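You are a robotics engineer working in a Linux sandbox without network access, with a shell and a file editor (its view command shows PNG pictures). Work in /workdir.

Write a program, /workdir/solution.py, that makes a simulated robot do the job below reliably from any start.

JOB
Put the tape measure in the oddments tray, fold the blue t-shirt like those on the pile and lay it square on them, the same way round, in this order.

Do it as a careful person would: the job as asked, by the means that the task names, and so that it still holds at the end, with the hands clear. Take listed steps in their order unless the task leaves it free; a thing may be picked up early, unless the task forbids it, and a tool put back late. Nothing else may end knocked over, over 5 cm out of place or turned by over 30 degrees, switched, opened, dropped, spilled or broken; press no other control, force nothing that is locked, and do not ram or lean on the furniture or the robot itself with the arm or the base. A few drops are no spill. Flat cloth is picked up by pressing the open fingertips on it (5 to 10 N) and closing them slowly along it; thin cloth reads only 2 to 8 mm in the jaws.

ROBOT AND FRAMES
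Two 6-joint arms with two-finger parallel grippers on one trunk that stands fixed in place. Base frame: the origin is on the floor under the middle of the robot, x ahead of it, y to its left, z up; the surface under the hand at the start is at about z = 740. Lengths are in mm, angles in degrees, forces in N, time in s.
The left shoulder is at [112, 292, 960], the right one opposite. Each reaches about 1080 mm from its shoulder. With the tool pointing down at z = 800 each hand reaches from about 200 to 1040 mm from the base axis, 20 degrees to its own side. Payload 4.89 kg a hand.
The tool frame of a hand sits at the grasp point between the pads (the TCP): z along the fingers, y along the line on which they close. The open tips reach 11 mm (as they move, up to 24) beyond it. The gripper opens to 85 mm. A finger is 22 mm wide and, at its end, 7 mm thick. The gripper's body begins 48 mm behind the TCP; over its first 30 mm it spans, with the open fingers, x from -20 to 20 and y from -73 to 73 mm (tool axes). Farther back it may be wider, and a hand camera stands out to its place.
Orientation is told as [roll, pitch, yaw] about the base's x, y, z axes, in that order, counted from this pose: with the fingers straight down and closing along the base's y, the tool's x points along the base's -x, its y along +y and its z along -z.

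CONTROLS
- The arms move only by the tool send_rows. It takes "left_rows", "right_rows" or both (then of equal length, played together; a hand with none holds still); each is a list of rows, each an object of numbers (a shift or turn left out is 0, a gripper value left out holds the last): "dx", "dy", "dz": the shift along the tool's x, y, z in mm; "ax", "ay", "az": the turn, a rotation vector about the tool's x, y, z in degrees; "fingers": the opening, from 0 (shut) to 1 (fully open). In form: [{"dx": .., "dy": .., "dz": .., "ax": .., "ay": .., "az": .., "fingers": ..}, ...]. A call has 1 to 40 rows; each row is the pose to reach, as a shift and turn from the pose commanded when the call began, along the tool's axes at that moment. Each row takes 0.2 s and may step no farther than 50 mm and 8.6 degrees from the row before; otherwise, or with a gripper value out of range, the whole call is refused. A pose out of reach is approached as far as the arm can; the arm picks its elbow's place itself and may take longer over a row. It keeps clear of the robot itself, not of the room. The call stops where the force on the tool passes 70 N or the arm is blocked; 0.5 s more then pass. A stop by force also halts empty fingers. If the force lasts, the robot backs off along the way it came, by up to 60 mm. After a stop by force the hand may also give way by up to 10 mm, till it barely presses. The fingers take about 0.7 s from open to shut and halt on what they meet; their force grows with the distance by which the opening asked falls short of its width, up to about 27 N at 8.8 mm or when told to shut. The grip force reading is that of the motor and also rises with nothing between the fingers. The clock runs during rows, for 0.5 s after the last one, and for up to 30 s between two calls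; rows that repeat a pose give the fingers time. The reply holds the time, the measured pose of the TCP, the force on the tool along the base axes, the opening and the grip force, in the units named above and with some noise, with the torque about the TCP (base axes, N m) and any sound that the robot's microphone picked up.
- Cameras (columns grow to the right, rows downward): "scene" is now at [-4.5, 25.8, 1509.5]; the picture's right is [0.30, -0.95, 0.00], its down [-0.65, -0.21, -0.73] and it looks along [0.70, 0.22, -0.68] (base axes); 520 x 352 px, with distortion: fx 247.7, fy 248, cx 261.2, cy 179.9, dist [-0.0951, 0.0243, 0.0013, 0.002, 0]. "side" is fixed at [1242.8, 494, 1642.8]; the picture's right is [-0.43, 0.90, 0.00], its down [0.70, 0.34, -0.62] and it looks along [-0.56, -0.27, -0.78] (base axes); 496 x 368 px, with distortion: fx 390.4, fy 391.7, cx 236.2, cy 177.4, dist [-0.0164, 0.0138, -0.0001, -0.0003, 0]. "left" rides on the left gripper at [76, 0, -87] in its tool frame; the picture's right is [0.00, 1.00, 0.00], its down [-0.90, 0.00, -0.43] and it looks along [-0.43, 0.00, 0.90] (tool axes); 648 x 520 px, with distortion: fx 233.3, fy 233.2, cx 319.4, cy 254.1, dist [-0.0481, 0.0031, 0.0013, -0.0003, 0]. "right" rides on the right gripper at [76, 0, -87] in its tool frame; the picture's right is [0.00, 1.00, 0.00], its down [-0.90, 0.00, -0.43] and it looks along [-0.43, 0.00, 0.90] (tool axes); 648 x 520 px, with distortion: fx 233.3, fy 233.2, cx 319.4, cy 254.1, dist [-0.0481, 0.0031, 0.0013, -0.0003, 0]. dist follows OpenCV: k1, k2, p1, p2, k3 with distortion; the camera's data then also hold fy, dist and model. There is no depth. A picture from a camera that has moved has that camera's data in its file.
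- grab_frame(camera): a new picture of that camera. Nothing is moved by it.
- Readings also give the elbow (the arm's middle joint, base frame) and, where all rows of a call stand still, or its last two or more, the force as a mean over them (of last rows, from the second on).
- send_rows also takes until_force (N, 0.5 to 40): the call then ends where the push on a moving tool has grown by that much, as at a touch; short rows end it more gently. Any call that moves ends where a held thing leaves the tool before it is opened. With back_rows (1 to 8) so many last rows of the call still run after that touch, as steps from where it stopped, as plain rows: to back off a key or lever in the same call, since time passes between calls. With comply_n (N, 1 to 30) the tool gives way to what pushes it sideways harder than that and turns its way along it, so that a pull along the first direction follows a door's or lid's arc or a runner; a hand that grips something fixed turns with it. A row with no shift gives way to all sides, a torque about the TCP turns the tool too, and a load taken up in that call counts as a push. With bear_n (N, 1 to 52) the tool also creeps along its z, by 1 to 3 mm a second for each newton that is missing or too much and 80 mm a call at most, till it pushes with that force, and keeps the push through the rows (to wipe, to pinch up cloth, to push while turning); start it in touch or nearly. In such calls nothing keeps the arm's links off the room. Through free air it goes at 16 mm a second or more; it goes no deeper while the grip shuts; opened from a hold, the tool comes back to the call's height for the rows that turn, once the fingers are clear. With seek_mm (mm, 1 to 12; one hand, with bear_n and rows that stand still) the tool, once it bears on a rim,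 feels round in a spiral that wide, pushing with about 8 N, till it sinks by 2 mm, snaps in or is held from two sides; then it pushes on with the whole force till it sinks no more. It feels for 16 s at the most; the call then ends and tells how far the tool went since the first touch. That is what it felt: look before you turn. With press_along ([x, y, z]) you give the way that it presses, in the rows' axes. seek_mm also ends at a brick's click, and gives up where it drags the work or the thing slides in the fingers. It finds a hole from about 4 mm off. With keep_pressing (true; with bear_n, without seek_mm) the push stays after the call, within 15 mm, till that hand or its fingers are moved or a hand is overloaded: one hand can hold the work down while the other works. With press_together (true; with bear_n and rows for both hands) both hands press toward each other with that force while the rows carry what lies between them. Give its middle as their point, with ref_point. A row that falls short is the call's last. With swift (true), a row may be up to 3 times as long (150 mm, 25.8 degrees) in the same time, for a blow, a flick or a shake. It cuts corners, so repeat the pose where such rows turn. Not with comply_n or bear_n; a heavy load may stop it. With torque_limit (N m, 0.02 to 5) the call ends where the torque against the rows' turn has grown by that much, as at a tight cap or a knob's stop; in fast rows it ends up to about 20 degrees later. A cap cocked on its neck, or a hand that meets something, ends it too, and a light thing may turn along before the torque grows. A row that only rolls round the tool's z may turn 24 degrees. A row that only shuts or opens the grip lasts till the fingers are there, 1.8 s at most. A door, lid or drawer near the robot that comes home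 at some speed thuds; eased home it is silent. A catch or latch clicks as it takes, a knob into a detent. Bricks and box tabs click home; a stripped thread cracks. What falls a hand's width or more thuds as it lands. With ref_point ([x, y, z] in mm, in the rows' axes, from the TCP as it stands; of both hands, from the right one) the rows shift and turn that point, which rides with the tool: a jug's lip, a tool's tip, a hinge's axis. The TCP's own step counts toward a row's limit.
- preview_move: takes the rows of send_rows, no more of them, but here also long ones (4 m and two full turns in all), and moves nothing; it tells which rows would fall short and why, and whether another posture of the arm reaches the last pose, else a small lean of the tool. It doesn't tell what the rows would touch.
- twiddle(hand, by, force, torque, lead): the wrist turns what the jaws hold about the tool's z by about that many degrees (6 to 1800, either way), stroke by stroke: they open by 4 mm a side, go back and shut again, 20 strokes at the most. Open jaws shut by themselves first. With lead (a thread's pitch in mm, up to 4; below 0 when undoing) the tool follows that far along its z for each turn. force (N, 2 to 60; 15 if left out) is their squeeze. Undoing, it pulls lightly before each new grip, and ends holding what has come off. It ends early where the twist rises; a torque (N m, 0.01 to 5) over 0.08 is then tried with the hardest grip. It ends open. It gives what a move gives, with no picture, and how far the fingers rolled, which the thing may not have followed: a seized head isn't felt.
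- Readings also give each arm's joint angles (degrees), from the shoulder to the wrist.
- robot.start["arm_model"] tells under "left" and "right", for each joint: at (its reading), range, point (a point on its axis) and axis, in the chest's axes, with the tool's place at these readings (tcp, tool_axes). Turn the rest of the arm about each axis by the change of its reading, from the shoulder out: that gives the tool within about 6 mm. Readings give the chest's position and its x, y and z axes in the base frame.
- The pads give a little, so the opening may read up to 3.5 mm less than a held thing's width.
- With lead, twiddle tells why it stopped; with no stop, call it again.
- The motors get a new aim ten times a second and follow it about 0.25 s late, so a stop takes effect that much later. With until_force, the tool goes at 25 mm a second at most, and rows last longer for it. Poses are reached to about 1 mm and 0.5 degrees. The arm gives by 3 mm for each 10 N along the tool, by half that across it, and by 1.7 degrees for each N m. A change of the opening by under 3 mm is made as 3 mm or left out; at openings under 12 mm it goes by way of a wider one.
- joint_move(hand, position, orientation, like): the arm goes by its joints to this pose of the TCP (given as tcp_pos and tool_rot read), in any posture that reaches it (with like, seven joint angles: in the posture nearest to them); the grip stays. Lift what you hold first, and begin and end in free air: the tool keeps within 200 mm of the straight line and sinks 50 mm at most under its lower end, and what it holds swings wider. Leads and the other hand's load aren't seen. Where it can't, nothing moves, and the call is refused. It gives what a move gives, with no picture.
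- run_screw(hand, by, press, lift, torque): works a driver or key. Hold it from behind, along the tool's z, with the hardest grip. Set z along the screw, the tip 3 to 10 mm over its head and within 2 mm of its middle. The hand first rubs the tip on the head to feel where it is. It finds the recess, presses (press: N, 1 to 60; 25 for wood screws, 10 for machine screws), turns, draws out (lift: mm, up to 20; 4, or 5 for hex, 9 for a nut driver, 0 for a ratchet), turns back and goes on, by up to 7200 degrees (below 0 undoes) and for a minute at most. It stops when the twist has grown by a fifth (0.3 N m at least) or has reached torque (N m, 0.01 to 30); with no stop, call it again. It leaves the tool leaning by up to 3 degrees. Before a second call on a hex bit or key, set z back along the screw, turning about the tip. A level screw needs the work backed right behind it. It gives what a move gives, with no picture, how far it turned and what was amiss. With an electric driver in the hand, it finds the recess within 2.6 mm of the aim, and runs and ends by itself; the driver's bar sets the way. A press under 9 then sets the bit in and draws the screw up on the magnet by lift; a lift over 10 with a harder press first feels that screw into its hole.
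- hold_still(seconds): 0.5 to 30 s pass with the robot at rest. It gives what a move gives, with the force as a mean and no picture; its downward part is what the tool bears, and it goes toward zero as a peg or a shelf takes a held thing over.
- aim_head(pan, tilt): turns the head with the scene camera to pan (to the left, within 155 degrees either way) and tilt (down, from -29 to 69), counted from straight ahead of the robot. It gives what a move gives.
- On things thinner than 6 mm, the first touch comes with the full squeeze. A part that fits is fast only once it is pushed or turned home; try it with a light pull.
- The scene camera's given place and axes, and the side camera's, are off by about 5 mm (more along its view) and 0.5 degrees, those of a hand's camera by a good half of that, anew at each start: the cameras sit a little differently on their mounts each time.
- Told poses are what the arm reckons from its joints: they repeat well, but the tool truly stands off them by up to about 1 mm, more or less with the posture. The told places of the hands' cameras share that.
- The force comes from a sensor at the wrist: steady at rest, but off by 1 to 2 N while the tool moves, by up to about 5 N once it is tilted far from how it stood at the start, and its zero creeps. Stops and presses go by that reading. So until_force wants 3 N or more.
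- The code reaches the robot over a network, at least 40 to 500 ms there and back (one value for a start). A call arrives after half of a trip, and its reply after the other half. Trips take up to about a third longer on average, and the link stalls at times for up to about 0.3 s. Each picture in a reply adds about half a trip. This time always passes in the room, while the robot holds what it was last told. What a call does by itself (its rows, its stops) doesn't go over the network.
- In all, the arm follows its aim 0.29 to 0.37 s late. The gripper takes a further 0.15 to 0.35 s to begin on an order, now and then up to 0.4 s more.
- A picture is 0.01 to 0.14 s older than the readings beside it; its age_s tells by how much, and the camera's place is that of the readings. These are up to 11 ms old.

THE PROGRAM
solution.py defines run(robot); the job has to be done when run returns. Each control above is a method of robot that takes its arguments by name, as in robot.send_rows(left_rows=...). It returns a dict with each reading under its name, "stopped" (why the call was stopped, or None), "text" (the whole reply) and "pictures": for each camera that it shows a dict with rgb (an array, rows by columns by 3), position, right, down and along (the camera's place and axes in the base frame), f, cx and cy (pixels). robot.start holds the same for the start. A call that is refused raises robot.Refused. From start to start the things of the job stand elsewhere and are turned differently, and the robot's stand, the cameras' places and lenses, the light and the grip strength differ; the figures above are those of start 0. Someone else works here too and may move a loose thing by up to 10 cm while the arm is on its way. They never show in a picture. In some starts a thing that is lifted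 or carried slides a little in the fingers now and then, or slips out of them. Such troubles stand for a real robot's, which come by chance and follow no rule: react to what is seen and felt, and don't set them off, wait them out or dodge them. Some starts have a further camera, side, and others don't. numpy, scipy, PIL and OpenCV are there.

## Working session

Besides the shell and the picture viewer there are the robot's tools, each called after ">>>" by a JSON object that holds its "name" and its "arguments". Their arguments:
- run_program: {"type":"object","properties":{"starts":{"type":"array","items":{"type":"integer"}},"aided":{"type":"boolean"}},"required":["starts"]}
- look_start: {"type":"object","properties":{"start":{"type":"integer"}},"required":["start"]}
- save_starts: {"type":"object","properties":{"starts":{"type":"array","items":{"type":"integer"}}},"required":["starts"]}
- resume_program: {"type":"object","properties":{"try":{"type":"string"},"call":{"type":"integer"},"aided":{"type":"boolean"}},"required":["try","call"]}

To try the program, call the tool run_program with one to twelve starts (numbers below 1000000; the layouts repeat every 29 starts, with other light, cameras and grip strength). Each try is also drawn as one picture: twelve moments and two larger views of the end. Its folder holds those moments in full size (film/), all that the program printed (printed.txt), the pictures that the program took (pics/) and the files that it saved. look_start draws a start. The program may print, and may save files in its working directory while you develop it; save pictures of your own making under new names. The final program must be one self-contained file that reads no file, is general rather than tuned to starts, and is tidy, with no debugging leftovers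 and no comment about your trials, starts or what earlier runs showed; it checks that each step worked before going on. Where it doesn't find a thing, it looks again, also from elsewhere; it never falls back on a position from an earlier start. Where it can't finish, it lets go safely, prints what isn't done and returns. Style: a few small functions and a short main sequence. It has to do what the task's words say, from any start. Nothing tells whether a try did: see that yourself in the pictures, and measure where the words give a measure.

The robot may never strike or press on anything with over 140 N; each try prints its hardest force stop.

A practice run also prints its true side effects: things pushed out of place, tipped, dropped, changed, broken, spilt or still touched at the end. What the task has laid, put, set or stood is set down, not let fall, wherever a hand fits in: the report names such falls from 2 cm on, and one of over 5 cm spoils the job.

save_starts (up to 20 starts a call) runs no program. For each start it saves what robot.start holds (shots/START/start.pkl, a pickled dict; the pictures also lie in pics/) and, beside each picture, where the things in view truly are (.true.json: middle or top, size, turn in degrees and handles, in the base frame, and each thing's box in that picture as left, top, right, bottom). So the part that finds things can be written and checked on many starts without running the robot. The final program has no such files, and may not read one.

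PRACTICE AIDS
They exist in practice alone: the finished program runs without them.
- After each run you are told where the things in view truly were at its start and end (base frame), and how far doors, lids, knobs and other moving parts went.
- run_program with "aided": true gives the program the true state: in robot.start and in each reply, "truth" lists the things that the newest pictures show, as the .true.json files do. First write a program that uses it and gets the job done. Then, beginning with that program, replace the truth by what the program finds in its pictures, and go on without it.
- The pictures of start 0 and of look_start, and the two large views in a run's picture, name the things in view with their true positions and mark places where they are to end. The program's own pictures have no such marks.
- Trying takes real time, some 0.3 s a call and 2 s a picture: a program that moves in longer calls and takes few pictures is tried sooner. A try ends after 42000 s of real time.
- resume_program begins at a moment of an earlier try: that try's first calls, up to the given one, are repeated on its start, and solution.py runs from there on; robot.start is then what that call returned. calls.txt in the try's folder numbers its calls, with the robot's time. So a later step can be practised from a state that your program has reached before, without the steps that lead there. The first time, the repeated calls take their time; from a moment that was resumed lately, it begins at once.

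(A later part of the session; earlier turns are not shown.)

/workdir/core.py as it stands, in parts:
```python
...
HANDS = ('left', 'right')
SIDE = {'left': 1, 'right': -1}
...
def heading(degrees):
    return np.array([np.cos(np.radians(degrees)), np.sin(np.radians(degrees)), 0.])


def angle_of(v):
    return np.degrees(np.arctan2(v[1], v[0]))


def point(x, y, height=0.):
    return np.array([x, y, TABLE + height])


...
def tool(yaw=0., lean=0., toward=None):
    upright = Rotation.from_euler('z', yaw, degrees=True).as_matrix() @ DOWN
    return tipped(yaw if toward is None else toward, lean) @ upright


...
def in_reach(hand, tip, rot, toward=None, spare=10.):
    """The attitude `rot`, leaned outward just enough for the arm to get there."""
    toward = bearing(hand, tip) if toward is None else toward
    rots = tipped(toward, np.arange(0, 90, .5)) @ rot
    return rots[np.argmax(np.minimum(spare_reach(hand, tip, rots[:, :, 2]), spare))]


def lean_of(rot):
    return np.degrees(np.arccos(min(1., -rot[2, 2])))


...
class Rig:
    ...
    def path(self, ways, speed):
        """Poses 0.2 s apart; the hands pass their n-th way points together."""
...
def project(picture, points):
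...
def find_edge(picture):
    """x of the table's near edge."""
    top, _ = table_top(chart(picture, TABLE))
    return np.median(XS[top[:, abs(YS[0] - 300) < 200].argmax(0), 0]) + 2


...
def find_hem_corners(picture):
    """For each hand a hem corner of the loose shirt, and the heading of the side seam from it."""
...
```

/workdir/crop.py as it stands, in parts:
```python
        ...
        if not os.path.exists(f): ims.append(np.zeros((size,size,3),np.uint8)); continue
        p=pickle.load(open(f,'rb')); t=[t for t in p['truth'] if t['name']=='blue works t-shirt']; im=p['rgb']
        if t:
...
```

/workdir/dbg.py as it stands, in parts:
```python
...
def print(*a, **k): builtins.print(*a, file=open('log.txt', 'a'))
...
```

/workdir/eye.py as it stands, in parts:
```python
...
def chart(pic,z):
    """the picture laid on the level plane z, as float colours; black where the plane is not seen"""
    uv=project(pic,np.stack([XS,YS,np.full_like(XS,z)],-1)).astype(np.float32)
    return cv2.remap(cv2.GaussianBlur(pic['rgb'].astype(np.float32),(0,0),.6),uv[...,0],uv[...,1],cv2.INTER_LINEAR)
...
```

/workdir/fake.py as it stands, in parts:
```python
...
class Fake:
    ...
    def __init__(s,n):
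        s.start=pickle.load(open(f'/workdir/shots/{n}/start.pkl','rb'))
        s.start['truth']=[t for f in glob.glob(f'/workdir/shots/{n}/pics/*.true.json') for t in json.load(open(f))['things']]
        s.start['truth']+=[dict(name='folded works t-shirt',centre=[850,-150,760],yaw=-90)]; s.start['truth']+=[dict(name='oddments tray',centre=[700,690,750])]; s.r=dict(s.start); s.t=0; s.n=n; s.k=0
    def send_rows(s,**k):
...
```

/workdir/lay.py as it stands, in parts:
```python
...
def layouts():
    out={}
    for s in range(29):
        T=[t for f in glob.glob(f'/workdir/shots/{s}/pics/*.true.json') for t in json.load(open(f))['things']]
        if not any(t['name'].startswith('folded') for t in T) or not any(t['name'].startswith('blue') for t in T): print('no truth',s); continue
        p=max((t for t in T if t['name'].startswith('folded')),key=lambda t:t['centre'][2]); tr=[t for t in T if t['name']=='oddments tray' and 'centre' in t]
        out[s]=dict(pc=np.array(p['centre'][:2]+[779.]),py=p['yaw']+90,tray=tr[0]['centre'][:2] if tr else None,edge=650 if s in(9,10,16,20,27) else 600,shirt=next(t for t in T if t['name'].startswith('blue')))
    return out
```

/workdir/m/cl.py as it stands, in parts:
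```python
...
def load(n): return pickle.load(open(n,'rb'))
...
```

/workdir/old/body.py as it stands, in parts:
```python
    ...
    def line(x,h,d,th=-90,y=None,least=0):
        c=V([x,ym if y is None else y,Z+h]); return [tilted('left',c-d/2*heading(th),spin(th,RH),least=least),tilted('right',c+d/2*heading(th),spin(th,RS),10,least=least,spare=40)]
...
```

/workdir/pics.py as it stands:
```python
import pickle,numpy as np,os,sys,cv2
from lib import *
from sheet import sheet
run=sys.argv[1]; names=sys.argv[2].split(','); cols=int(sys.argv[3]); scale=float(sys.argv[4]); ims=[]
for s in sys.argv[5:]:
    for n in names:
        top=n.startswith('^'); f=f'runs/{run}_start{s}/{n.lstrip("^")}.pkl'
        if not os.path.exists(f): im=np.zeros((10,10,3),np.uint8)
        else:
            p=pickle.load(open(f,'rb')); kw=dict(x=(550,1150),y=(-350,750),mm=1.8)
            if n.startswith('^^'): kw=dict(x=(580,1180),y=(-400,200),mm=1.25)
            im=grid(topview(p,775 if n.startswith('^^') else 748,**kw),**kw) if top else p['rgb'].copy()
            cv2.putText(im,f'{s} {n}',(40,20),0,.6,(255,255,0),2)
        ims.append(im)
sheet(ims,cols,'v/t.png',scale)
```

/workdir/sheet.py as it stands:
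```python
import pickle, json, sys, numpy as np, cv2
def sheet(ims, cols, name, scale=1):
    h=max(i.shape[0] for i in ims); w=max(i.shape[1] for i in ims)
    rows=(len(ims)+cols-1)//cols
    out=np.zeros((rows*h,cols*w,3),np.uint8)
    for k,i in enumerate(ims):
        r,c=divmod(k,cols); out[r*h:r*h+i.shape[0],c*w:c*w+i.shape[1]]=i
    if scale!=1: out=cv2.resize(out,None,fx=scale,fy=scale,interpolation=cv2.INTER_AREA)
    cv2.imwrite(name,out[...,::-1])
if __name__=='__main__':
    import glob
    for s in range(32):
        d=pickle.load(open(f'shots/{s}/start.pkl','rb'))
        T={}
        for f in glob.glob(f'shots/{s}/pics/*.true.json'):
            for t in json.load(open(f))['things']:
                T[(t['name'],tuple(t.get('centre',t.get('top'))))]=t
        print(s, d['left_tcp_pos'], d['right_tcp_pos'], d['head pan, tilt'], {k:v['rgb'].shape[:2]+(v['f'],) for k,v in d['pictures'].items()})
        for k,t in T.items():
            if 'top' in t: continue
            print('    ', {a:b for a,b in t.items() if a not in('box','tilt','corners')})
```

```bash
cd /workdir; cat > tmp1.py <<'EOF'
import pickle,numpy as np,glob,re
from core import *
P=pickle.load(open('piles.pkl','rb'))
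for s,(pc,py,edge) in P.items():
    PU,PL=heading(py),heading(py+90)
    side=pc+143*PL+np.linspace(-186,160,30)[:,None]*PU; pl=side[side[:,0]<edge+330,1].max(); cy=max(pl+235,side[0,1]+250)
    dy=cy-225+420; xmax=lambda h:60+np.sqrt(1065**2-dy**2-(h-220)**2)
    ht=next(h for h in range(700,300,-5) if h+edge-155<xmax(h))
    xm=edge+165
    print(s,pc[:2],py,edge,'cy %.0f'%cy,'touch %.0f'%(xmax(680)-xm),'turn %d %.0f'%(ht,xmax(ht)-xm),'pinch lean',round(lean_of(in_reach('right',point(xm,cy-205,25),tool(90),90))), round(lean_of(in_reach('right',point(xm,cy-205,25),tool(90)))))
for run in ('007','008','009'):
    f=sorted(glob.glob(f'runs/{run}_start*/log.txt'))[0]; print([l[:200] for l in open(f) if 'neck' in l][:2])
EOF
python3 tmp1.py
```

```text
0 [ 907. -162.] 18.0 600 cy 229 touch 157 turn 535 220 pinch lean 0 0
1 [ 852. -169.] 5.0 600 cy 216 touch 163 turn 540 224 pinch lean 0 0
2 [874. -82.] 4.0 600 cy 300 touch 118 turn 510 192 pinch lean 0 0
3 [ 829. -115.] -1.0 600 cy 281 touch 129 turn 515 201 pinch lean 0 0
4 [ 889. -109.] 1.0 600 cy 281 touch 129 turn 515 201 pinch lean 0 0
5 [ 818. -153.] 0.0 600 cy 240 touch 151 turn 530 216 pinch lean 0 0
6 [ 864. -108.] 0.0 600 cy 285 touch 127 turn 515 199 pinch lean 0 0
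7 [ 847. -194.] 2.0 600 cy 192 touch 174 turn 550 231 pinch lean 0 0
8 [ 915. -120.] -2.0 600 cy 279 touch 130 turn 520 200 pinch lean 0 0
9 [ 952. -166.] -9.0 650 cy 254 touch 94 turn 490 172 pinch lean 0 0
10 [ 914.26165771 -169.71920776] -2.3859405517578125 650 cy 231 touch 106 turn 500 180 pinch lean 0 0
11 [ 869. -144.] 8.0 600 cy 243 touch 150 turn 530 215 pinch lean 0 0
12 [ 837. -115.] 2.0 600 cy 271 touch 135 turn 520 204 pinch lean 0 0
13 [ 858. -152.] -2.0 600 cy 247 touch 148 turn 530 213 pinch lean 0 0
14 [870. -45.] -6.0 600 cy 367 touch 74 turn 480 162 pinch lean 1 1
15 [ 846. -106.] 0.0 600 cy 287 touch 126 turn 515 198 pinch lean 0 0
16 [ 869.56439209 -194.64355469] 5.710593223571777 650 cy 195 touch 123 turn 510 193 pinch lean 0 0
17 [ 897. -142.] 4.0 600 cy 238 touch 152 turn 535 215 pinch lean 0 0
18 [ 830. -165.] -9.0 600 cy 255 touch 143 turn 525 211 pinch lean 0 0
19 [830. -63.] -3.0 600 cy 340 touch 93 turn 490 176 pinch lean 0 0
20 [ 928.48260498 -169.97792053] 11.592175483703613 650 cy 220 touch 111 turn 500 185 pinch lean 0 0
21 [ 894.28131104 -133.0168457 ] -3.4238662719726562 600 cy 271 touch 135 turn 520 205 pinch lean 0 0
22 [ 902. -177.] 12.0 600 cy 209 touch 167 turn 545 225 pinch lean 0 0
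23 [ 801. -105.] 0.0 600 cy 288 touch 125 turn 515 197 pinch lean 0 0
24 [ 882.03540039 -109.15454102] -1.1017074584960938 600 cy 287 touch 126 turn 515 197 pinch lean 0 0
25 [815. -95.] 1.0 600 cy 295 touch 121 turn 510 195 pinch lean 0 0
26 [ 826. -123.] -7.0 600 cy 292 touch 123 turn 515 195 pinch lean 0 0
27 [ 916.88830566 -156.74932861] 18.09390640258789 650 cy 249 touch 97 turn 490 175 pinch lean 0 0
28 [ 888.42370605 -155.18876648] 0.5256345868110657 600 cy 236 touch 153 turn 535 216 pinch lean 0 0
["    a {'own_corners': [[611.0, 487.0, 1406.0], [609.0, 23.0, 1408.0], [691.0, 7.0, 890.0], [630.0, 482.0, 903.0]], 'neck': [645.0, 267.0, 783.0], 'top_z': 1444.0, 'lies_open': 0.13, 'corners': [[732.0", "    b {'own_corners': [[973.0, 490.0, 999.0], [974.0, 24.0, 1002.0], [750.0, 31.0, 741.0], [736.0, 520.0, 751.0]], 'neck': [586.0, 261.0, 739.0], 'top_z': 1037.0, 'lies_open': 0.51, 'corners': [[1002."]
["    b {'own_corners': [[975.0, 492.0, 1099.0], [971.0, 24.0, 1095.0], [808.0, 46.0, 741.0], [816.0, 480.0, 741.0]], 'neck': [603.0, 265.0, 742.0], 'top_z': 1135.0, 'lies_open': 0.49, 'corners': [[987.", "    c {'own_corners': [[647.0, 496.0, 742.0], [648.0, 13.0, 742.0], [788.0, 46.0, 741.0], [804.0, 478.0, 741.0]], 'neck': [585.0, 267.0, 737.0], 'top_z': 776.0, 'lies_open': 0.47, 'corners': [[923.0, "]
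["    b {'own_corners': [[977.0, 493.0, 1139.0], [974.0, 23.0, 1133.0], [848.0, 44.0, 741.0], [863.0, 480.0, 741.0]], 'neck': [652.0, 267.0, 742.0], 'top_z': 1174.0, 'lies_open': 0.43, 'corners': [[990.", "    c {'own_corners': [[595.0, 506.0, 744.0], [591.0, 22.0, 738.0], [816.0, 42.0, 741.0], [843.0, 476.0, 741.0]], 'neck': [622.0, 269.0, 742.0], 'top_z': 777.0, 'lies_open': 0.48, 'corners': [[918.0, "]
```

```bash
cd /workdir; python3 pics.py 011 ^p0,^p1,^p2,p0,p1,p2 3 .9 3
```

```text
(no output)
```

View /workdir/v/t.png

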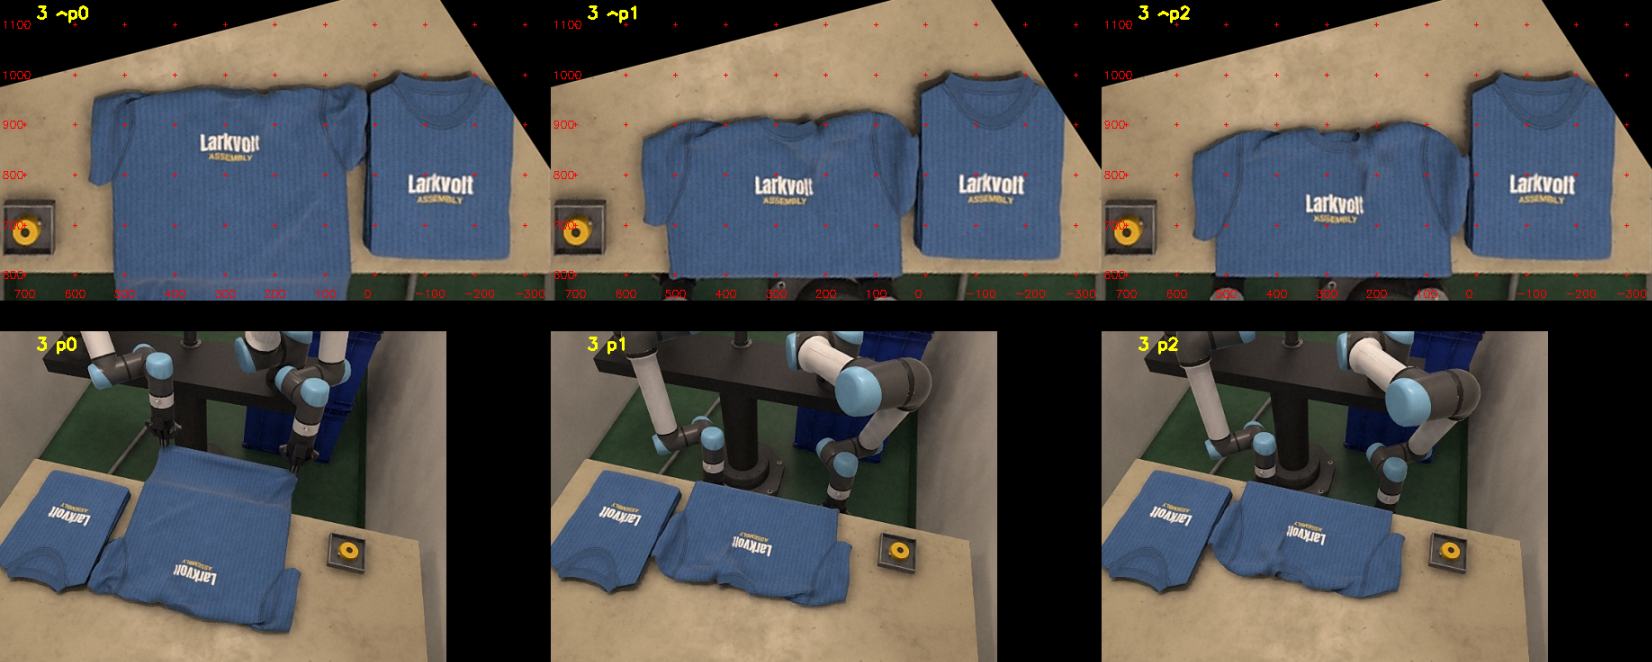

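```bash
cd /workdir; cat > measure.py <<'EOF'
"""final packet against the pile: python3 measure.py run starts..."""
import sys,pickle,os,numpy as np,cv2
from core import project,heading
from sheet import sheet
run=sys.argv[1]; ims=[]; MM=1.1
for s in sys.argv[2:]:
    f=f'runs/{run}_start{s}/m_right.pkl'
    if not os.path.exists(f): continue
    p=pickle.load(open(f,'rb')); T=p['truth']
    piles=[t for t in T if t['name'].startswith('folded')]; sh=[t for t in T if t['name']=='blue works t-shirt']
    if not piles or not sh: print(s,'not seen'); continue
    top=max(piles,key=lambda t:t['centre'][2]); c=np.array(top['centre']); a=top['yaw']+90; U,L=heading(a),heading(a+90); t=sh[0]
    q=lambda P:'%4d,%4d,%2d'%((np.array(P)-c)@U,(np.array(P)-c)@L,P[2]-779)
    C=sorted(t['corners'],key=lambda P:np.arctan2((np.array(P)-c)@L,(np.array(P)-c)@U))
    print('%3s'%s,'corners',' | '.join(map(q,C)),'  neck',q(t['neck']),' centre',q(t['centre']),' top',t['top_z']-779,' own',' | '.join(map(q,t['own_corners'])))
    u,l=np.meshgrid(np.arange(230,-230,-MM),np.arange(200,-200,-MM),indexing='ij')
    P=c*[1,1,0]+u[...,None]*U+l[...,None]*L+[0,0,792]
    im=cv2.remap(p['rgb'],*project(p,P),cv2.INTER_CUBIC); im=(255*(im/255.)**.9*min(1.7,215/np.percentile(im,97))).clip(0,255).astype(np.uint8)
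    px=lambda u,l:(int((200-l)/MM),int((230-u)/MM))
    for du,col in ((0,(255,255,0)),(25,(255,60,60)),(-25,(255,60,60))):
        for su in (1,-1):
            for sl in (1,-1):
                cv2.line(im,px(su*(183+du),sl*(140+du)),px(su*(183+du),sl*(110+du)),col,1); cv2.line(im,px(su*(183+du),sl*(140+du)),px(su*(153+du),sl*(140+du)),col,1)
            cv2.line(im,px(su*(183+du),10),px(su*(183+du),-10),col,1); cv2.line(im,px(10,su*(140+du)),px(-10,su*(140+du)),col,1)
    cv2.putText(im,s,(5,20),0,.7,(255,255,0),2); ims.append(im)
sheet(ims,4,'v/t.png',1.15)
EOF
python3 measure.py 010 2 9 19 20 14; grep -h "^near\|^G\|^way\|^landed\|^half\|^line" runs/010_start{2,9,19,20}/log.txt | cut -c1-200
```

```text
  2 corners -172,-109,27 |  147,-124,10 |  140, 148,11 | -177, 128,12   neck  163,   0, 4  centre  -10,   8,14  top 48.0  own  151,  76, 2 |  138,   0, 2 |   32,   5, 1 |   40,  -7,19
  9 corners -180,-108,36 |  152,-107,12 |  143, 147,20 | -182, 130,15   neck  159,   3, 2  centre  -18,  12,15  top 53.0  own  147,  86, 2 |   94,  38, 2 |   19,   5, 1 |   37, -21,11
 19 corners -161,-125,33 |  173,-118,13 |  170, 149, 7 | -176, 130, 8   neck  151,  15, 9  centre  -10,   6,12  top 43.0  own  149,  85, 2 |  156,  -1, 2 |   53,  30, 1 |   16, -18,11
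 20 corners -185,-123,37 |  147,-119, 9 |  142, 146,20 | -182, 132,18   neck  160,   3, 2  centre  -31,  -4,16  top 62.0  own  100,  51, 2 |   47,  35, 2 |   39,  17, 1 |   29, -43,15
 14 corners -228,-126,-26 |  165,-101,15 |  148, 151,14 | -166, 134,22   neck  182,  11, 6  centre  -47,   2,17  top 61.0  own -201,-122,-32 | -130, 139,-2 |   50,   6, 1 |   61, -40,20
near 610.0 far 320.0 shoulder 313.0 rim 233.7446423510495 print [144.    3.7] 0.0
G [305.    0.7 742. ]
way 70 300 back 0 up 10.0
way 49 495 back 0 up 10.0
line t=116.5  l [711, -50, 1273] lean 40 F[3, 2, 0] gap 4.0@30.2 | r [1000, -27, 1285] lean 76 F[-1, 2, 0] gap 8.0@15.9
way 49 465 back 0 up 10.0
way -45 373 back 0 up 10.0
way -140 280 back 0 up 9.333333333333258
half t=120.6  l [722, -237, 1059] lean 38 F[2, 2, 1] gap 4.0@30.0 | r [1013, -217, 1068] lean 41 F[-1, 1, 0] gap 7.6@15.6
way 0 140 back 0 up 4.666666666666629
way 130 22 back 0 up 0.7333333333333485
landed t=124.7  l [701, 33, 802] lean 28 F[3, 0, 1] gap 4.0@29.7 | r [995, 50, 802] lean 37 F[-1, 0, 2] gap 8.0@16.1
near 656.0 far 322.0 shoulder 315.0 rim 235.4434604229179 print [146.    4.4] 0.0
G [307.    1.4 742. ]
way 70 300 back 0 up 0.0
way 49 495 back 0 up 0.0
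line t=121.0  l [776, -115, 1276] lean 41 F[4, -1, -3] gap 3.7@20.5 | r [1075, -147, 1275] lean 82 F[-8, 0, -1] gap 7.1@12.3
way 49 465 back 0 up 0.0
way -45 373 back 0 up 0.0
way -140 280 back 0 up 0.0
half t=124.3  l [758, -307, 1059] lean 38 F[2, -2, -2] gap 3.7@20.4 | r [1057, -336, 1058] lean 49 F[-6, 3, -1] gap 7.1@11.4
way 0 140 back 0 up 0.0
way 130 22 back 0 up 14.59342660899847
landed t=127.9  l [788, -35, 802] lean 28 F[1, -2, -1] gap 3.7@20.6 | r [1083, -66, 815] lean 53 F[-5, 0, 0] gap 6.9@11.7
near 612.0 far 342.0 shoulder 294.5617288745318 rim 250.93332878060824 print [130.5   7.1] 2.4895527362823486
G [304.6   9.  742. ]
way 70 300 back 0 up 20.0
way 49 495 back 0 up 20.0
line t=140.3  l [669, -11, 1274] lean 41 F[2, -1, 0] gap 3.0@24.3 | r [965, -24, 1294] lean 69 F[-5, -1, 1] gap 4.9@24.8
way 49 465 back 0 up 20.0
way -45 373 back 0 up 20.0
way -140 280 back 0 up 18.666666666666742
half t=145.7  l [662, -201, 1059] lean 38 F[2, 0, 0] gap 3.0@25.0 | r [960, -213, 1077] lean 38 F[-4, 0, 0] gap 4.9@25.1
way 0 140 back 0 up 9.333333333333371
way 130 22 back 0 up 1.466666666666697
landed t=151.0  l [673, 68, 801] lean 28 F[2, 0, 1] gap 3.0@24.7 | r [970, 58, 803] lean 29 F[-3, -1, 0] gap 4.9@24.9
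near 672.0 far 320.0 shoulder 311.70934790339106 rim 232.65998246558905 print [148.9   0.4] 3.1221303939819336
G [305.    3.5 742. ]
way 70 300 back 0 up 10.0
way 49 495 back 0 up 10.0
line t=118.4  l [755, -147, 1274] lean 40 F[1, 0, -1] gap 3.8@15.5 | r [1041, -86, 1284] lean 78 F[-1, -5, 4] gap 4.8@17.1
way 49 465 back 0 up 10.0
way -45 373 back 0 up 10.0
way -140 280 back 0 up 9.333333333333258
half t=123.0  l [795, -334, 1060] lean 47 F[0, -1, 0] gap 3.8@15.1 | r [1082, -269, 1069] lean 58 F[0, -4, 3] gap 4.8@16.8
way 0 140 back 0 up 4.666666666666629
way 130 22 back 0 up 0.7333333333333485
landed t=127.7  l [737, -69, 801] lean 28 F[0, -1, 0] gap 3.8@16.0 | r [1022, -5, 802] lean 38 F[-1, -3, 2] gap 4.8@17.0
```

View /workdir/v/t.png

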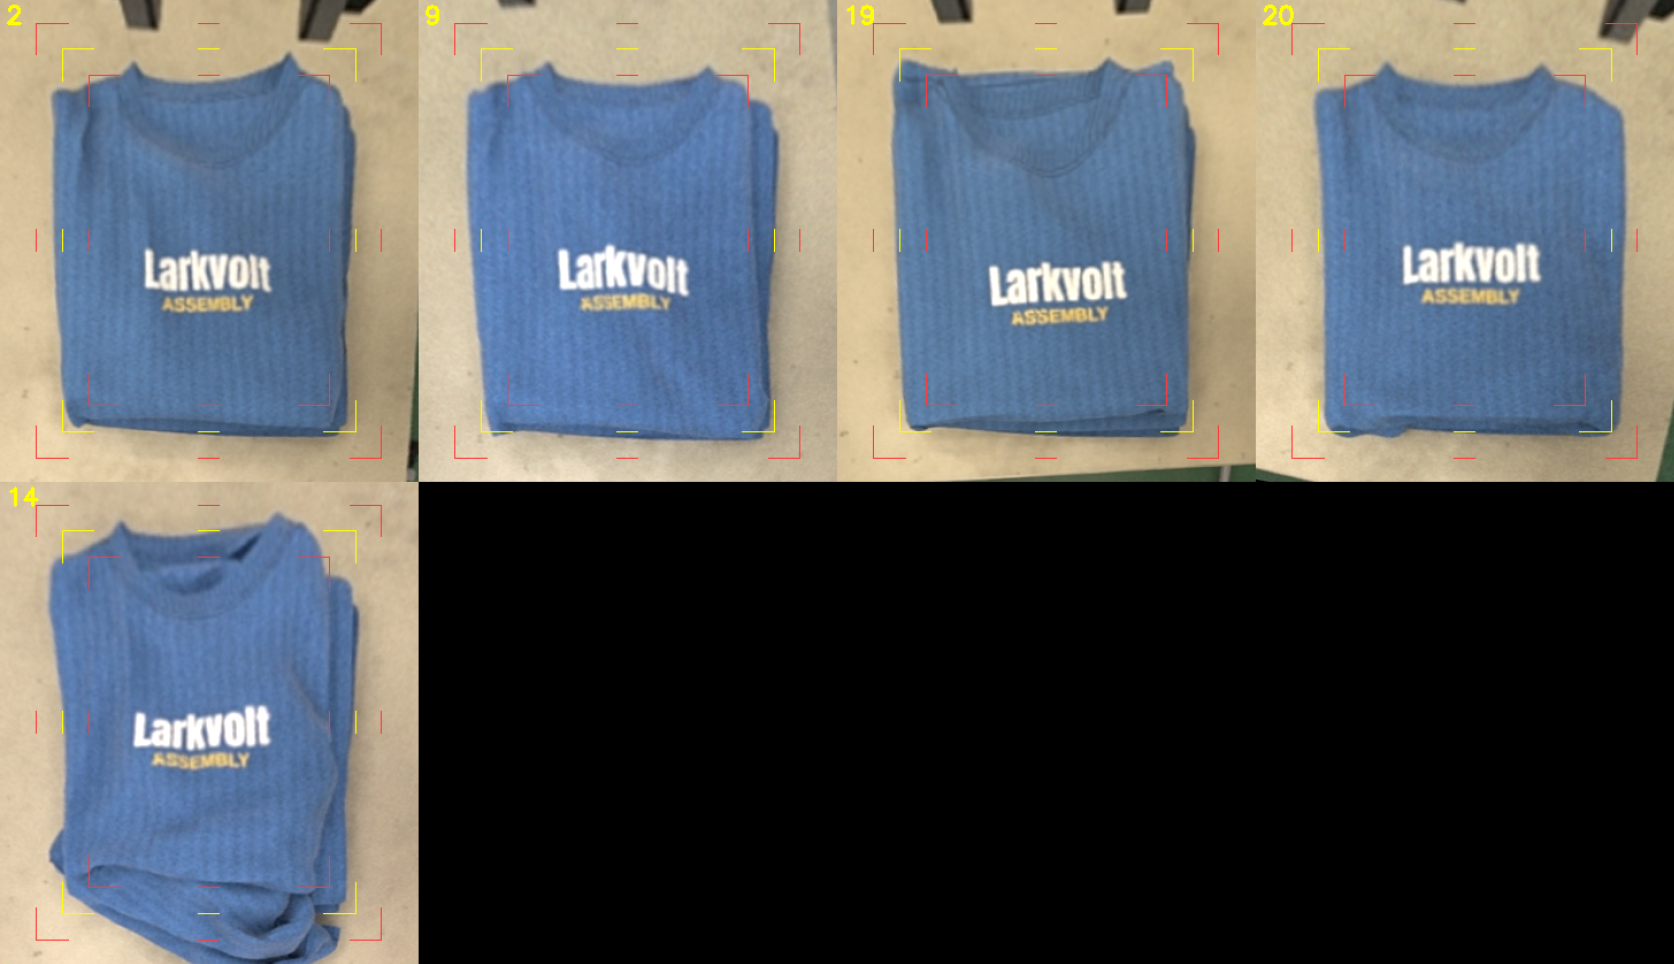

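```bash
cd /workdir; cat > tmp1.py <<'EOF'
import pickle,numpy as np,glob,re,json,os
from core import *
P=pickle.load(open('piles.pkl','rb'))
tr={}
for s in range(29):
    T=[t for f in glob.glob(f'shots/{s}/pics/*.true.json') for t in json.load(open(f))['things']]
    tr[s]=[t['top'][:2] for t in T if t['name']=='oddments tray'][:1]
for f in sorted(glob.glob('runs/0*_start*/log.txt')):
    s=int(f.split('start')[1].split('/')[0])%29
    L=[l for l in open(f) if l.startswith('survey') and 'tray (' in l]
    if L:
        m=re.search(r'tray \(array\(\[([^\]]*)\]',L[-1]); p=[round(float(x)) for x in m.group(1).split(',')[:2]]
        if not tr[s] or min(np.linalg.norm(np.subtract(p,q)) for q in tr[s])>15: tr[s].append(p)
for s,(pc,py,edge) in P.items():
    PU,PL=heading(py),heading(py+90)
    side=pc+143*PL+np.linspace(-186,160,30)[:,None]*PU; pl=side[side[:,0]<edge+330,1].max(); cy=max(pl+235,side[0,1]+250)
    at=side[np.argmin(abs(side[:,0]-edge-175)),1]
    print(s,edge,'cy %.0f'%cy,'pile at xm %.0f'%(cy-at),tr[s],[round(t[1]-cy) for t in tr[s]])
EOF
python3 tmp1.py; cat > tmp2.py <<'EOF'
import pickle,numpy as np,glob,re
from core import *
for f in sorted(glob.glob('runs/0[01][6789 0]_start*/s*_left.pkl')):
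    if '/s0_' in f: continue
    p=pickle.load(open(f,'rb')); t=[t for t in p['truth'] or [] if t['name']=='blue works t-shirt']
    if not t: continue
    c=find_hem_corners(p); o=np.array(t[0]['own_corners'][:2]); d=[]
    for h,q in zip(HANDS,o):
        e=c[h][0]-q; d.append('%5.0f %5.0f yaw %4.0f'%(e@heading(c[h][1]),SIDE[h]*e@heading(c[h][1]+90),c[h][1]))
    print(f[5:],find_edge(p),' | '.join(d),'apart %.0f %.0f'%(np.linalg.norm(o[0]-o[1]),np.linalg.norm(c['left'][0]-c['right'][0])), 'hem dir %.0f'%(angle_of(o[0]-o[1])-90))
EOF
python3 tmp2.py
```

```text
006_start0/s_left.pkl 600.0    -2    -6 yaw  -21 |     7     3 yaw   31 apart 471 466 hem dir 1
006_start1/s_left.pkl 598.0    -2    -2 yaw  -17 |     5    -1 yaw   30 apart 471 467 hem dir 4
006_start11/s_left.pkl 602.0    10    -2 yaw  -44 |     0     7 yaw    7 apart 471 472 hem dir -17
006_start14/s_left.pkl 598.0     1     3 yaw  -35 |    -2     2 yaw   16 apart 470 475 hem dir -7
006_start18/s_left.pkl 600.0    -1    -3 yaw  -21 |     2     7 yaw   31 apart 471 474 hem dir 2
006_start2/s_left.pkl 600.0    -5    -4 yaw  -17 |     2    -3 yaw   32 apart 471 466 hem dir 5
006_start3/s_left.pkl 598.0    -3    -0 yaw  -11 |     1    -3 yaw   38 apart 471 469 hem dir 13
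006_start4/s_left.pkl 600.0    -5    -4 yaw  -20 |    -0     2 yaw   29 apart 470 470 hem dir 2
006_start5/s_left.pkl 600.0    -1    -3 yaw  -20 |     3    -2 yaw   28 apart 471 466 hem dir 2
006_start7/s_left.pkl 598.0     6     2 yaw  -40 |    -0     7 yaw    9 apart 471 477 hem dir -14
006_start8/s_left.pkl 594.0     2    -1 yaw  -33 |    -5    -3 yaw   16 apart 471 468 hem dir -5
006_start9/s_left.pkl 650.0     5    -1 yaw  -29 |    -3    -2 yaw   19 apart 471 468 hem dir -1
007_start0/s1_left.pkl 600.0    -2    -7 yaw  -20 |     5     2 yaw   28 apart 471 464 hem dir 1
007_start0/s2_left.pkl 602.0    -2    -6 yaw  -21 |     5     2 yaw   28 apart 471 466 hem dir 1
007_start1/s1_left.pkl 596.0    -2    -2 yaw  -18 |     8    -1 yaw   33 apart 471 465 hem dir 4
007_start10/s1_left.pkl 644.0    -2    -4 yaw  -17 |     3     1 yaw   32 apart 471 467 hem dir 4
007_start10/s2_left.pkl 646.0    -2    -4 yaw  -17 |     3     1 yaw   32 apart 471 467 hem dir 4
007_start11/s1_left.pkl 602.0    10    -2 yaw  -44 |    -2     7 yaw    6 apart 471 472 hem dir -17
007_start14/s1_left.pkl 598.0     1     3 yaw  -36 |    -4     1 yaw   15 apart 470 476 hem dir -7
007_start14/s2_left.pkl 598.0    -0     2 yaw  -33 |    -2     2 yaw   16 apart 470 475 hem dir -7
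007_start18/s1_left.pkl 600.0    -1    -3 yaw  -21 |     3     7 yaw   30 apart 471 474 hem dir 2
007_start18/s2_left.pkl 600.0    -1    -3 yaw  -21 |     1     6 yaw   29 apart 471 474 hem dir 2
007_start2/s1_left.pkl 598.0    -5    -4 yaw  -17 |    -0    -4 yaw   30 apart 471 466 hem dir 5
007_start23/s1_left.pkl 592.0     3    -2 yaw  -35 |    -5    -1 yaw   17 apart 471 469 hem dir -6
007_start4/s1_left.pkl 600.0    -5    -4 yaw  -19 |    -0     2 yaw   29 apart 470 470 hem dir 2
007_start5/s1_left.pkl 600.0    -1    -3 yaw  -20 |     3    -2 yaw   28 apart 471 466 hem dir 2
007_start7/s1_left.pkl 598.0     6     2 yaw  -40 |    -0     7 yaw    9 apart 471 477 hem dir -14
007_start9/s1_left.pkl 648.0     5    -1 yaw  -29 |    -3    -2 yaw   19 apart 471 468 hem dir -1
007_start9/s2_left.pkl 648.0     5    -1 yaw  -29 |    -3    -2 yaw   19 apart 471 468 hem dir -1
008_start0/s1_left.pkl 600.0    -2    -6 yaw  -21 |     7     3 yaw   31 apart 471 466 hem dir 1
008_start1/s1_left.pkl 596.0    -2    -2 yaw  -18 |     5    -1 yaw   31 apart 471 467 hem dir 4
008_start10/s1_left.pkl 646.0    -2    -4 yaw  -17 |     3     1 yaw   32 apart 471 467 hem dir 4
008_start11/s1_left.pkl 602.0    10    -2 yaw  -44 |     0     7 yaw    7 apart 471 472 hem dir -17
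008_start14/s1_left.pkl 598.0     1     3 yaw  -36 |    -2     2 yaw   17 apart 470 475 hem dir -7
008_start18/s1_left.pkl 600.0    -1    -3 yaw  -21 |     3     7 yaw   30 apart 471 474 hem dir 2
008_start2/s1_left.pkl 598.0    -5    -4 yaw  -17 |     2    -3 yaw   32 apart 471 466 hem dir 5
008_start23/s1_left.pkl 592.0     3    -2 yaw  -35 |    -7    -4 yaw   14 apart 471 467 hem dir -6
008_start4/s1_left.pkl 600.0    -5    -4 yaw  -19 |    -0     2 yaw   28 apart 470 470 hem dir 2
008_start5/s1_left.pkl 600.0    -1    -3 yaw  -20 |     3    -2 yaw   28 apart 471 466 hem dir 2
008_start7/s1_left.pkl 598.0     6     2 yaw  -40 |    -2     7 yaw    7 apart 471 477 hem dir -14
008_start9/s1_left.pkl 648.0     5    -1 yaw  -29 |    -3    -2 yaw   19 apart 471 468 hem dir -1
008_start9/s2_left.pkl 650.0     5    -1 yaw  -29 |    -3    -2 yaw   19 apart 471 468 hem dir -1
009_start0/s1_left.pkl 602.0    -2    -6 yaw  -21 |     7     3 yaw   31 apart 471 466 hem dir 1
009_start1/s1_left.pkl 598.0    -2    -2 yaw  -18 |     8    -1 yaw   32 apart 471 465 hem dir 4
009_start1/s2_left.pkl 596.0    -2    -2 yaw  -18 |     8    -1 yaw   32 apart 471 465 hem dir 4
009_start10/s1_left.pkl 646.0    -2    -4 yaw  -17 |     3     1 yaw   32 apart 471 467 hem dir 4
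009_start11/s1_left.pkl 602.0    10    -2 yaw  -44 |     0     7 yaw    7 apart 471 472 hem dir -17
009_start14/s1_left.pkl 598.0     1     3 yaw  -36 |    -2     2 yaw   16 apart 470 475 hem dir -7
009_start18/s1_left.pkl 598.0    -1    -3 yaw  -21 |     1     6 yaw   29 apart 471 474 hem dir 2
009_start2/s1_left.pkl 600.0    -5    -4 yaw  -17 |     2    -3 yaw   32 apart 471 466 hem dir 5
009_start23/s1_left.pkl 592.0     3    -2 yaw  -35 |    -7    -4 yaw   14 apart 471 467 hem dir -6
009_start4/s1_left.pkl 600.0    -5    -4 yaw  -19 |    -0     2 yaw   28 apart 470 470 hem dir 2
009_start5/s1_left.pkl 600.0    -1    -3 yaw  -20 |     3    -2 yaw   28 apart 471 466 hem dir 2
009_start7/s1_left.pkl 598.0     6     2 yaw  -40 |    -0     7 yaw   10 apart 471 477 hem dir -14
009_start9/s1_left.pkl 648.0     5    -1 yaw  -29 |    -3    -2 yaw   19 apart 471 468 hem dir -1
009_start9/s2_left.pkl 648.0     5    -1 yaw  -29 |    -3    -2 yaw   19 apart 471 468 hem dir -1
010_start0/s1_left.pkl 602.0    -2    -6 yaw  -21 |     7     3 yaw   30 apart 471 466 hem dir 1
010_start1/s1_left.pkl 596.0    -2    -2 yaw  -18 |     8    -1 yaw   32 apart 471 465 hem dir 4
010_start14/s1_left.pkl 598.0     1     3 yaw  -36 |    -4    -1 yaw   14 apart 470 474 hem dir -7
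010_start19/s1_left.pkl 598.0     1    -5 yaw  -14 |     3     5 yaw   34 apart 472 471 hem dir 8
010_start2/s1_left.pkl 598.0    -5    -4 yaw  -17 |     2    -3 yaw   32 apart 471 466 hem dir 5
010_start20/s1_left.pkl 648.0     6    -1 yaw  -32 |    -1     1 yaw   19 apart 471 469 hem dir -4
010_start27/s1_left.pkl 646.0    -6    -6 yaw  -21 |    -1    -1 yaw   27 apart 471 467 hem dir 0
010_start27/s2_left.pkl 644.0    -6    -6 yaw  -21 |    -1    -1 yaw   27 apart 471 467 hem dir 0
010_start3/s1_left.pkl 598.0    -3    -0 yaw  -11 |     1    -3 yaw   38 apart 471 469 hem dir 13
010_start5/s1_left.pkl 600.0    -1    -3 yaw  -20 |     3    -2 yaw   28 apart 471 466 hem dir 2
010_start5/s2_left.pkl 600.0    -1    -3 yaw  -20 |     3    -2 yaw   28 apart 471 466 hem dir 2
010_start7/s1_left.pkl 598.0     6     2 yaw  -40 |    -0     7 yaw    9 apart 471 477 hem dir -14
010_start8/s1_left.pkl 594.0     2    -1 yaw  -33 |    -5    -3 yaw   16 apart 471 468 hem dir -5
010_start9/s1_left.pkl 650.0     5    -1 yaw  -29 |    -3    -2 yaw   19 apart 471 468 hem dir -1
010_start9/s2_left.pkl 648.0     5    -1 yaw  -29 |    -3    -2 yaw   19 apart 471 468 hem dir -1Traceback (most recent call last):
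  File "/workdir/tmp1.py", line 7, in <module>
    tr[s]=[t['top'][:2] for t in T if t['name']=='oddments tray'][:1]
           ~^^^^^^^
KeyError: 'top'
```

```bash
cd /workdir; sed -i "s/tr\[s\]=\[t\['top'\]\[:2\]/tr[s]=[t.get('top',t.get('centre'))[:2]/" tmp1.py; python3 tmp1.py; python3 pics.py 010 ^c_left 3 .9 2 9 14 19 20; grep -c survey runs/0*/log.txt | grep -v ':[02]$'
```

```text
0 600 cy 229 pile at xm 283 [[700.0, 640.0]] [411]
1 600 cy 216 pile at xm 249 [[700.0, 640.0]] [424]
2 600 cy 300 pile at xm 246 [[700.0, 740.0]] [440]
3 600 cy 281 pile at xm 252 [[700.0, 690.0]] [409]
4 600 cy 281 pile at xm 249 [[700.0, 740.0]] [459]
5 600 cy 240 pile at xm 250 [[700.0, 690.0]] [450]
6 600 cy 285 pile at xm 250 [[700.0, 740.0]] [455]
7 600 cy 192 pile at xm 246 [[700.0, 640.0]] [448]
8 600 cy 279 pile at xm 251 [[700.0, 690.0]] [411]
9 650 cy 254 pile at xm 256 [[750.0, 640.0]] [386]
10 650 cy 231 pile at xm 254 [[750.0, 640.0]] [409]
11 600 cy 243 pile at xm 257 [[700.0, 690.0]] [447]
12 600 cy 271 pile at xm 245 [[700.0, 740.0]] [469]
13 600 cy 247 pile at xm 253 [[750.0, 690.0]] [443]
14 600 cy 367 pile at xm 257 [[700.0, 740.0]] [373]
15 600 cy 287 pile at xm 250 [[700.0, 690.0]] [403]
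16 650 cy 195 pile at xm 250 [[750.0, 640.0]] [445]
17 600 cy 238 pile at xm 246 [[750.0, 690.0]] [452]
18 600 cy 255 pile at xm 267 [[700.0, 640.0]] [385]
19 600 cy 340 pile at xm 256 [[700.0, 740.0]] [400]
20 650 cy 220 pile at xm 266 [[750.0, 640.0]] [420]
21 600 cy 271 pile at xm 254 [[700.0, 640.0]] [369]
22 600 cy 209 pile at xm 267 [[750.0, 640.0]] [431]
23 600 cy 288 pile at xm 250 [[700.0, 690.0]] [402]
24 600 cy 287 pile at xm 251 [[700.0, 690.0]] [403]
25 600 cy 295 pile at xm 248 [[700.0, 740.0]] [445]
26 600 cy 292 pile at xm 265 [[700.0, 690.0]] [398]
27 650 cy 249 pile at xm 287 [[750.0, 640.0]] [391]
28 600 cy 236 pile at xm 249 [[700.0, 690.0]] [454]
runs/007_start0/log.txt:3
runs/007_start10/log.txt:3
runs/007_start14/log.txt:3
runs/007_start18/log.txt:3
runs/007_start9/log.txt:3
runs/008_start9/log.txt:3
runs/009_start1/log.txt:3
runs/009_start9/log.txt:3
runs/010_start27/log.txt:3
runs/010_start5/log.txt:3
runs/010_start9/log.txt:3
```

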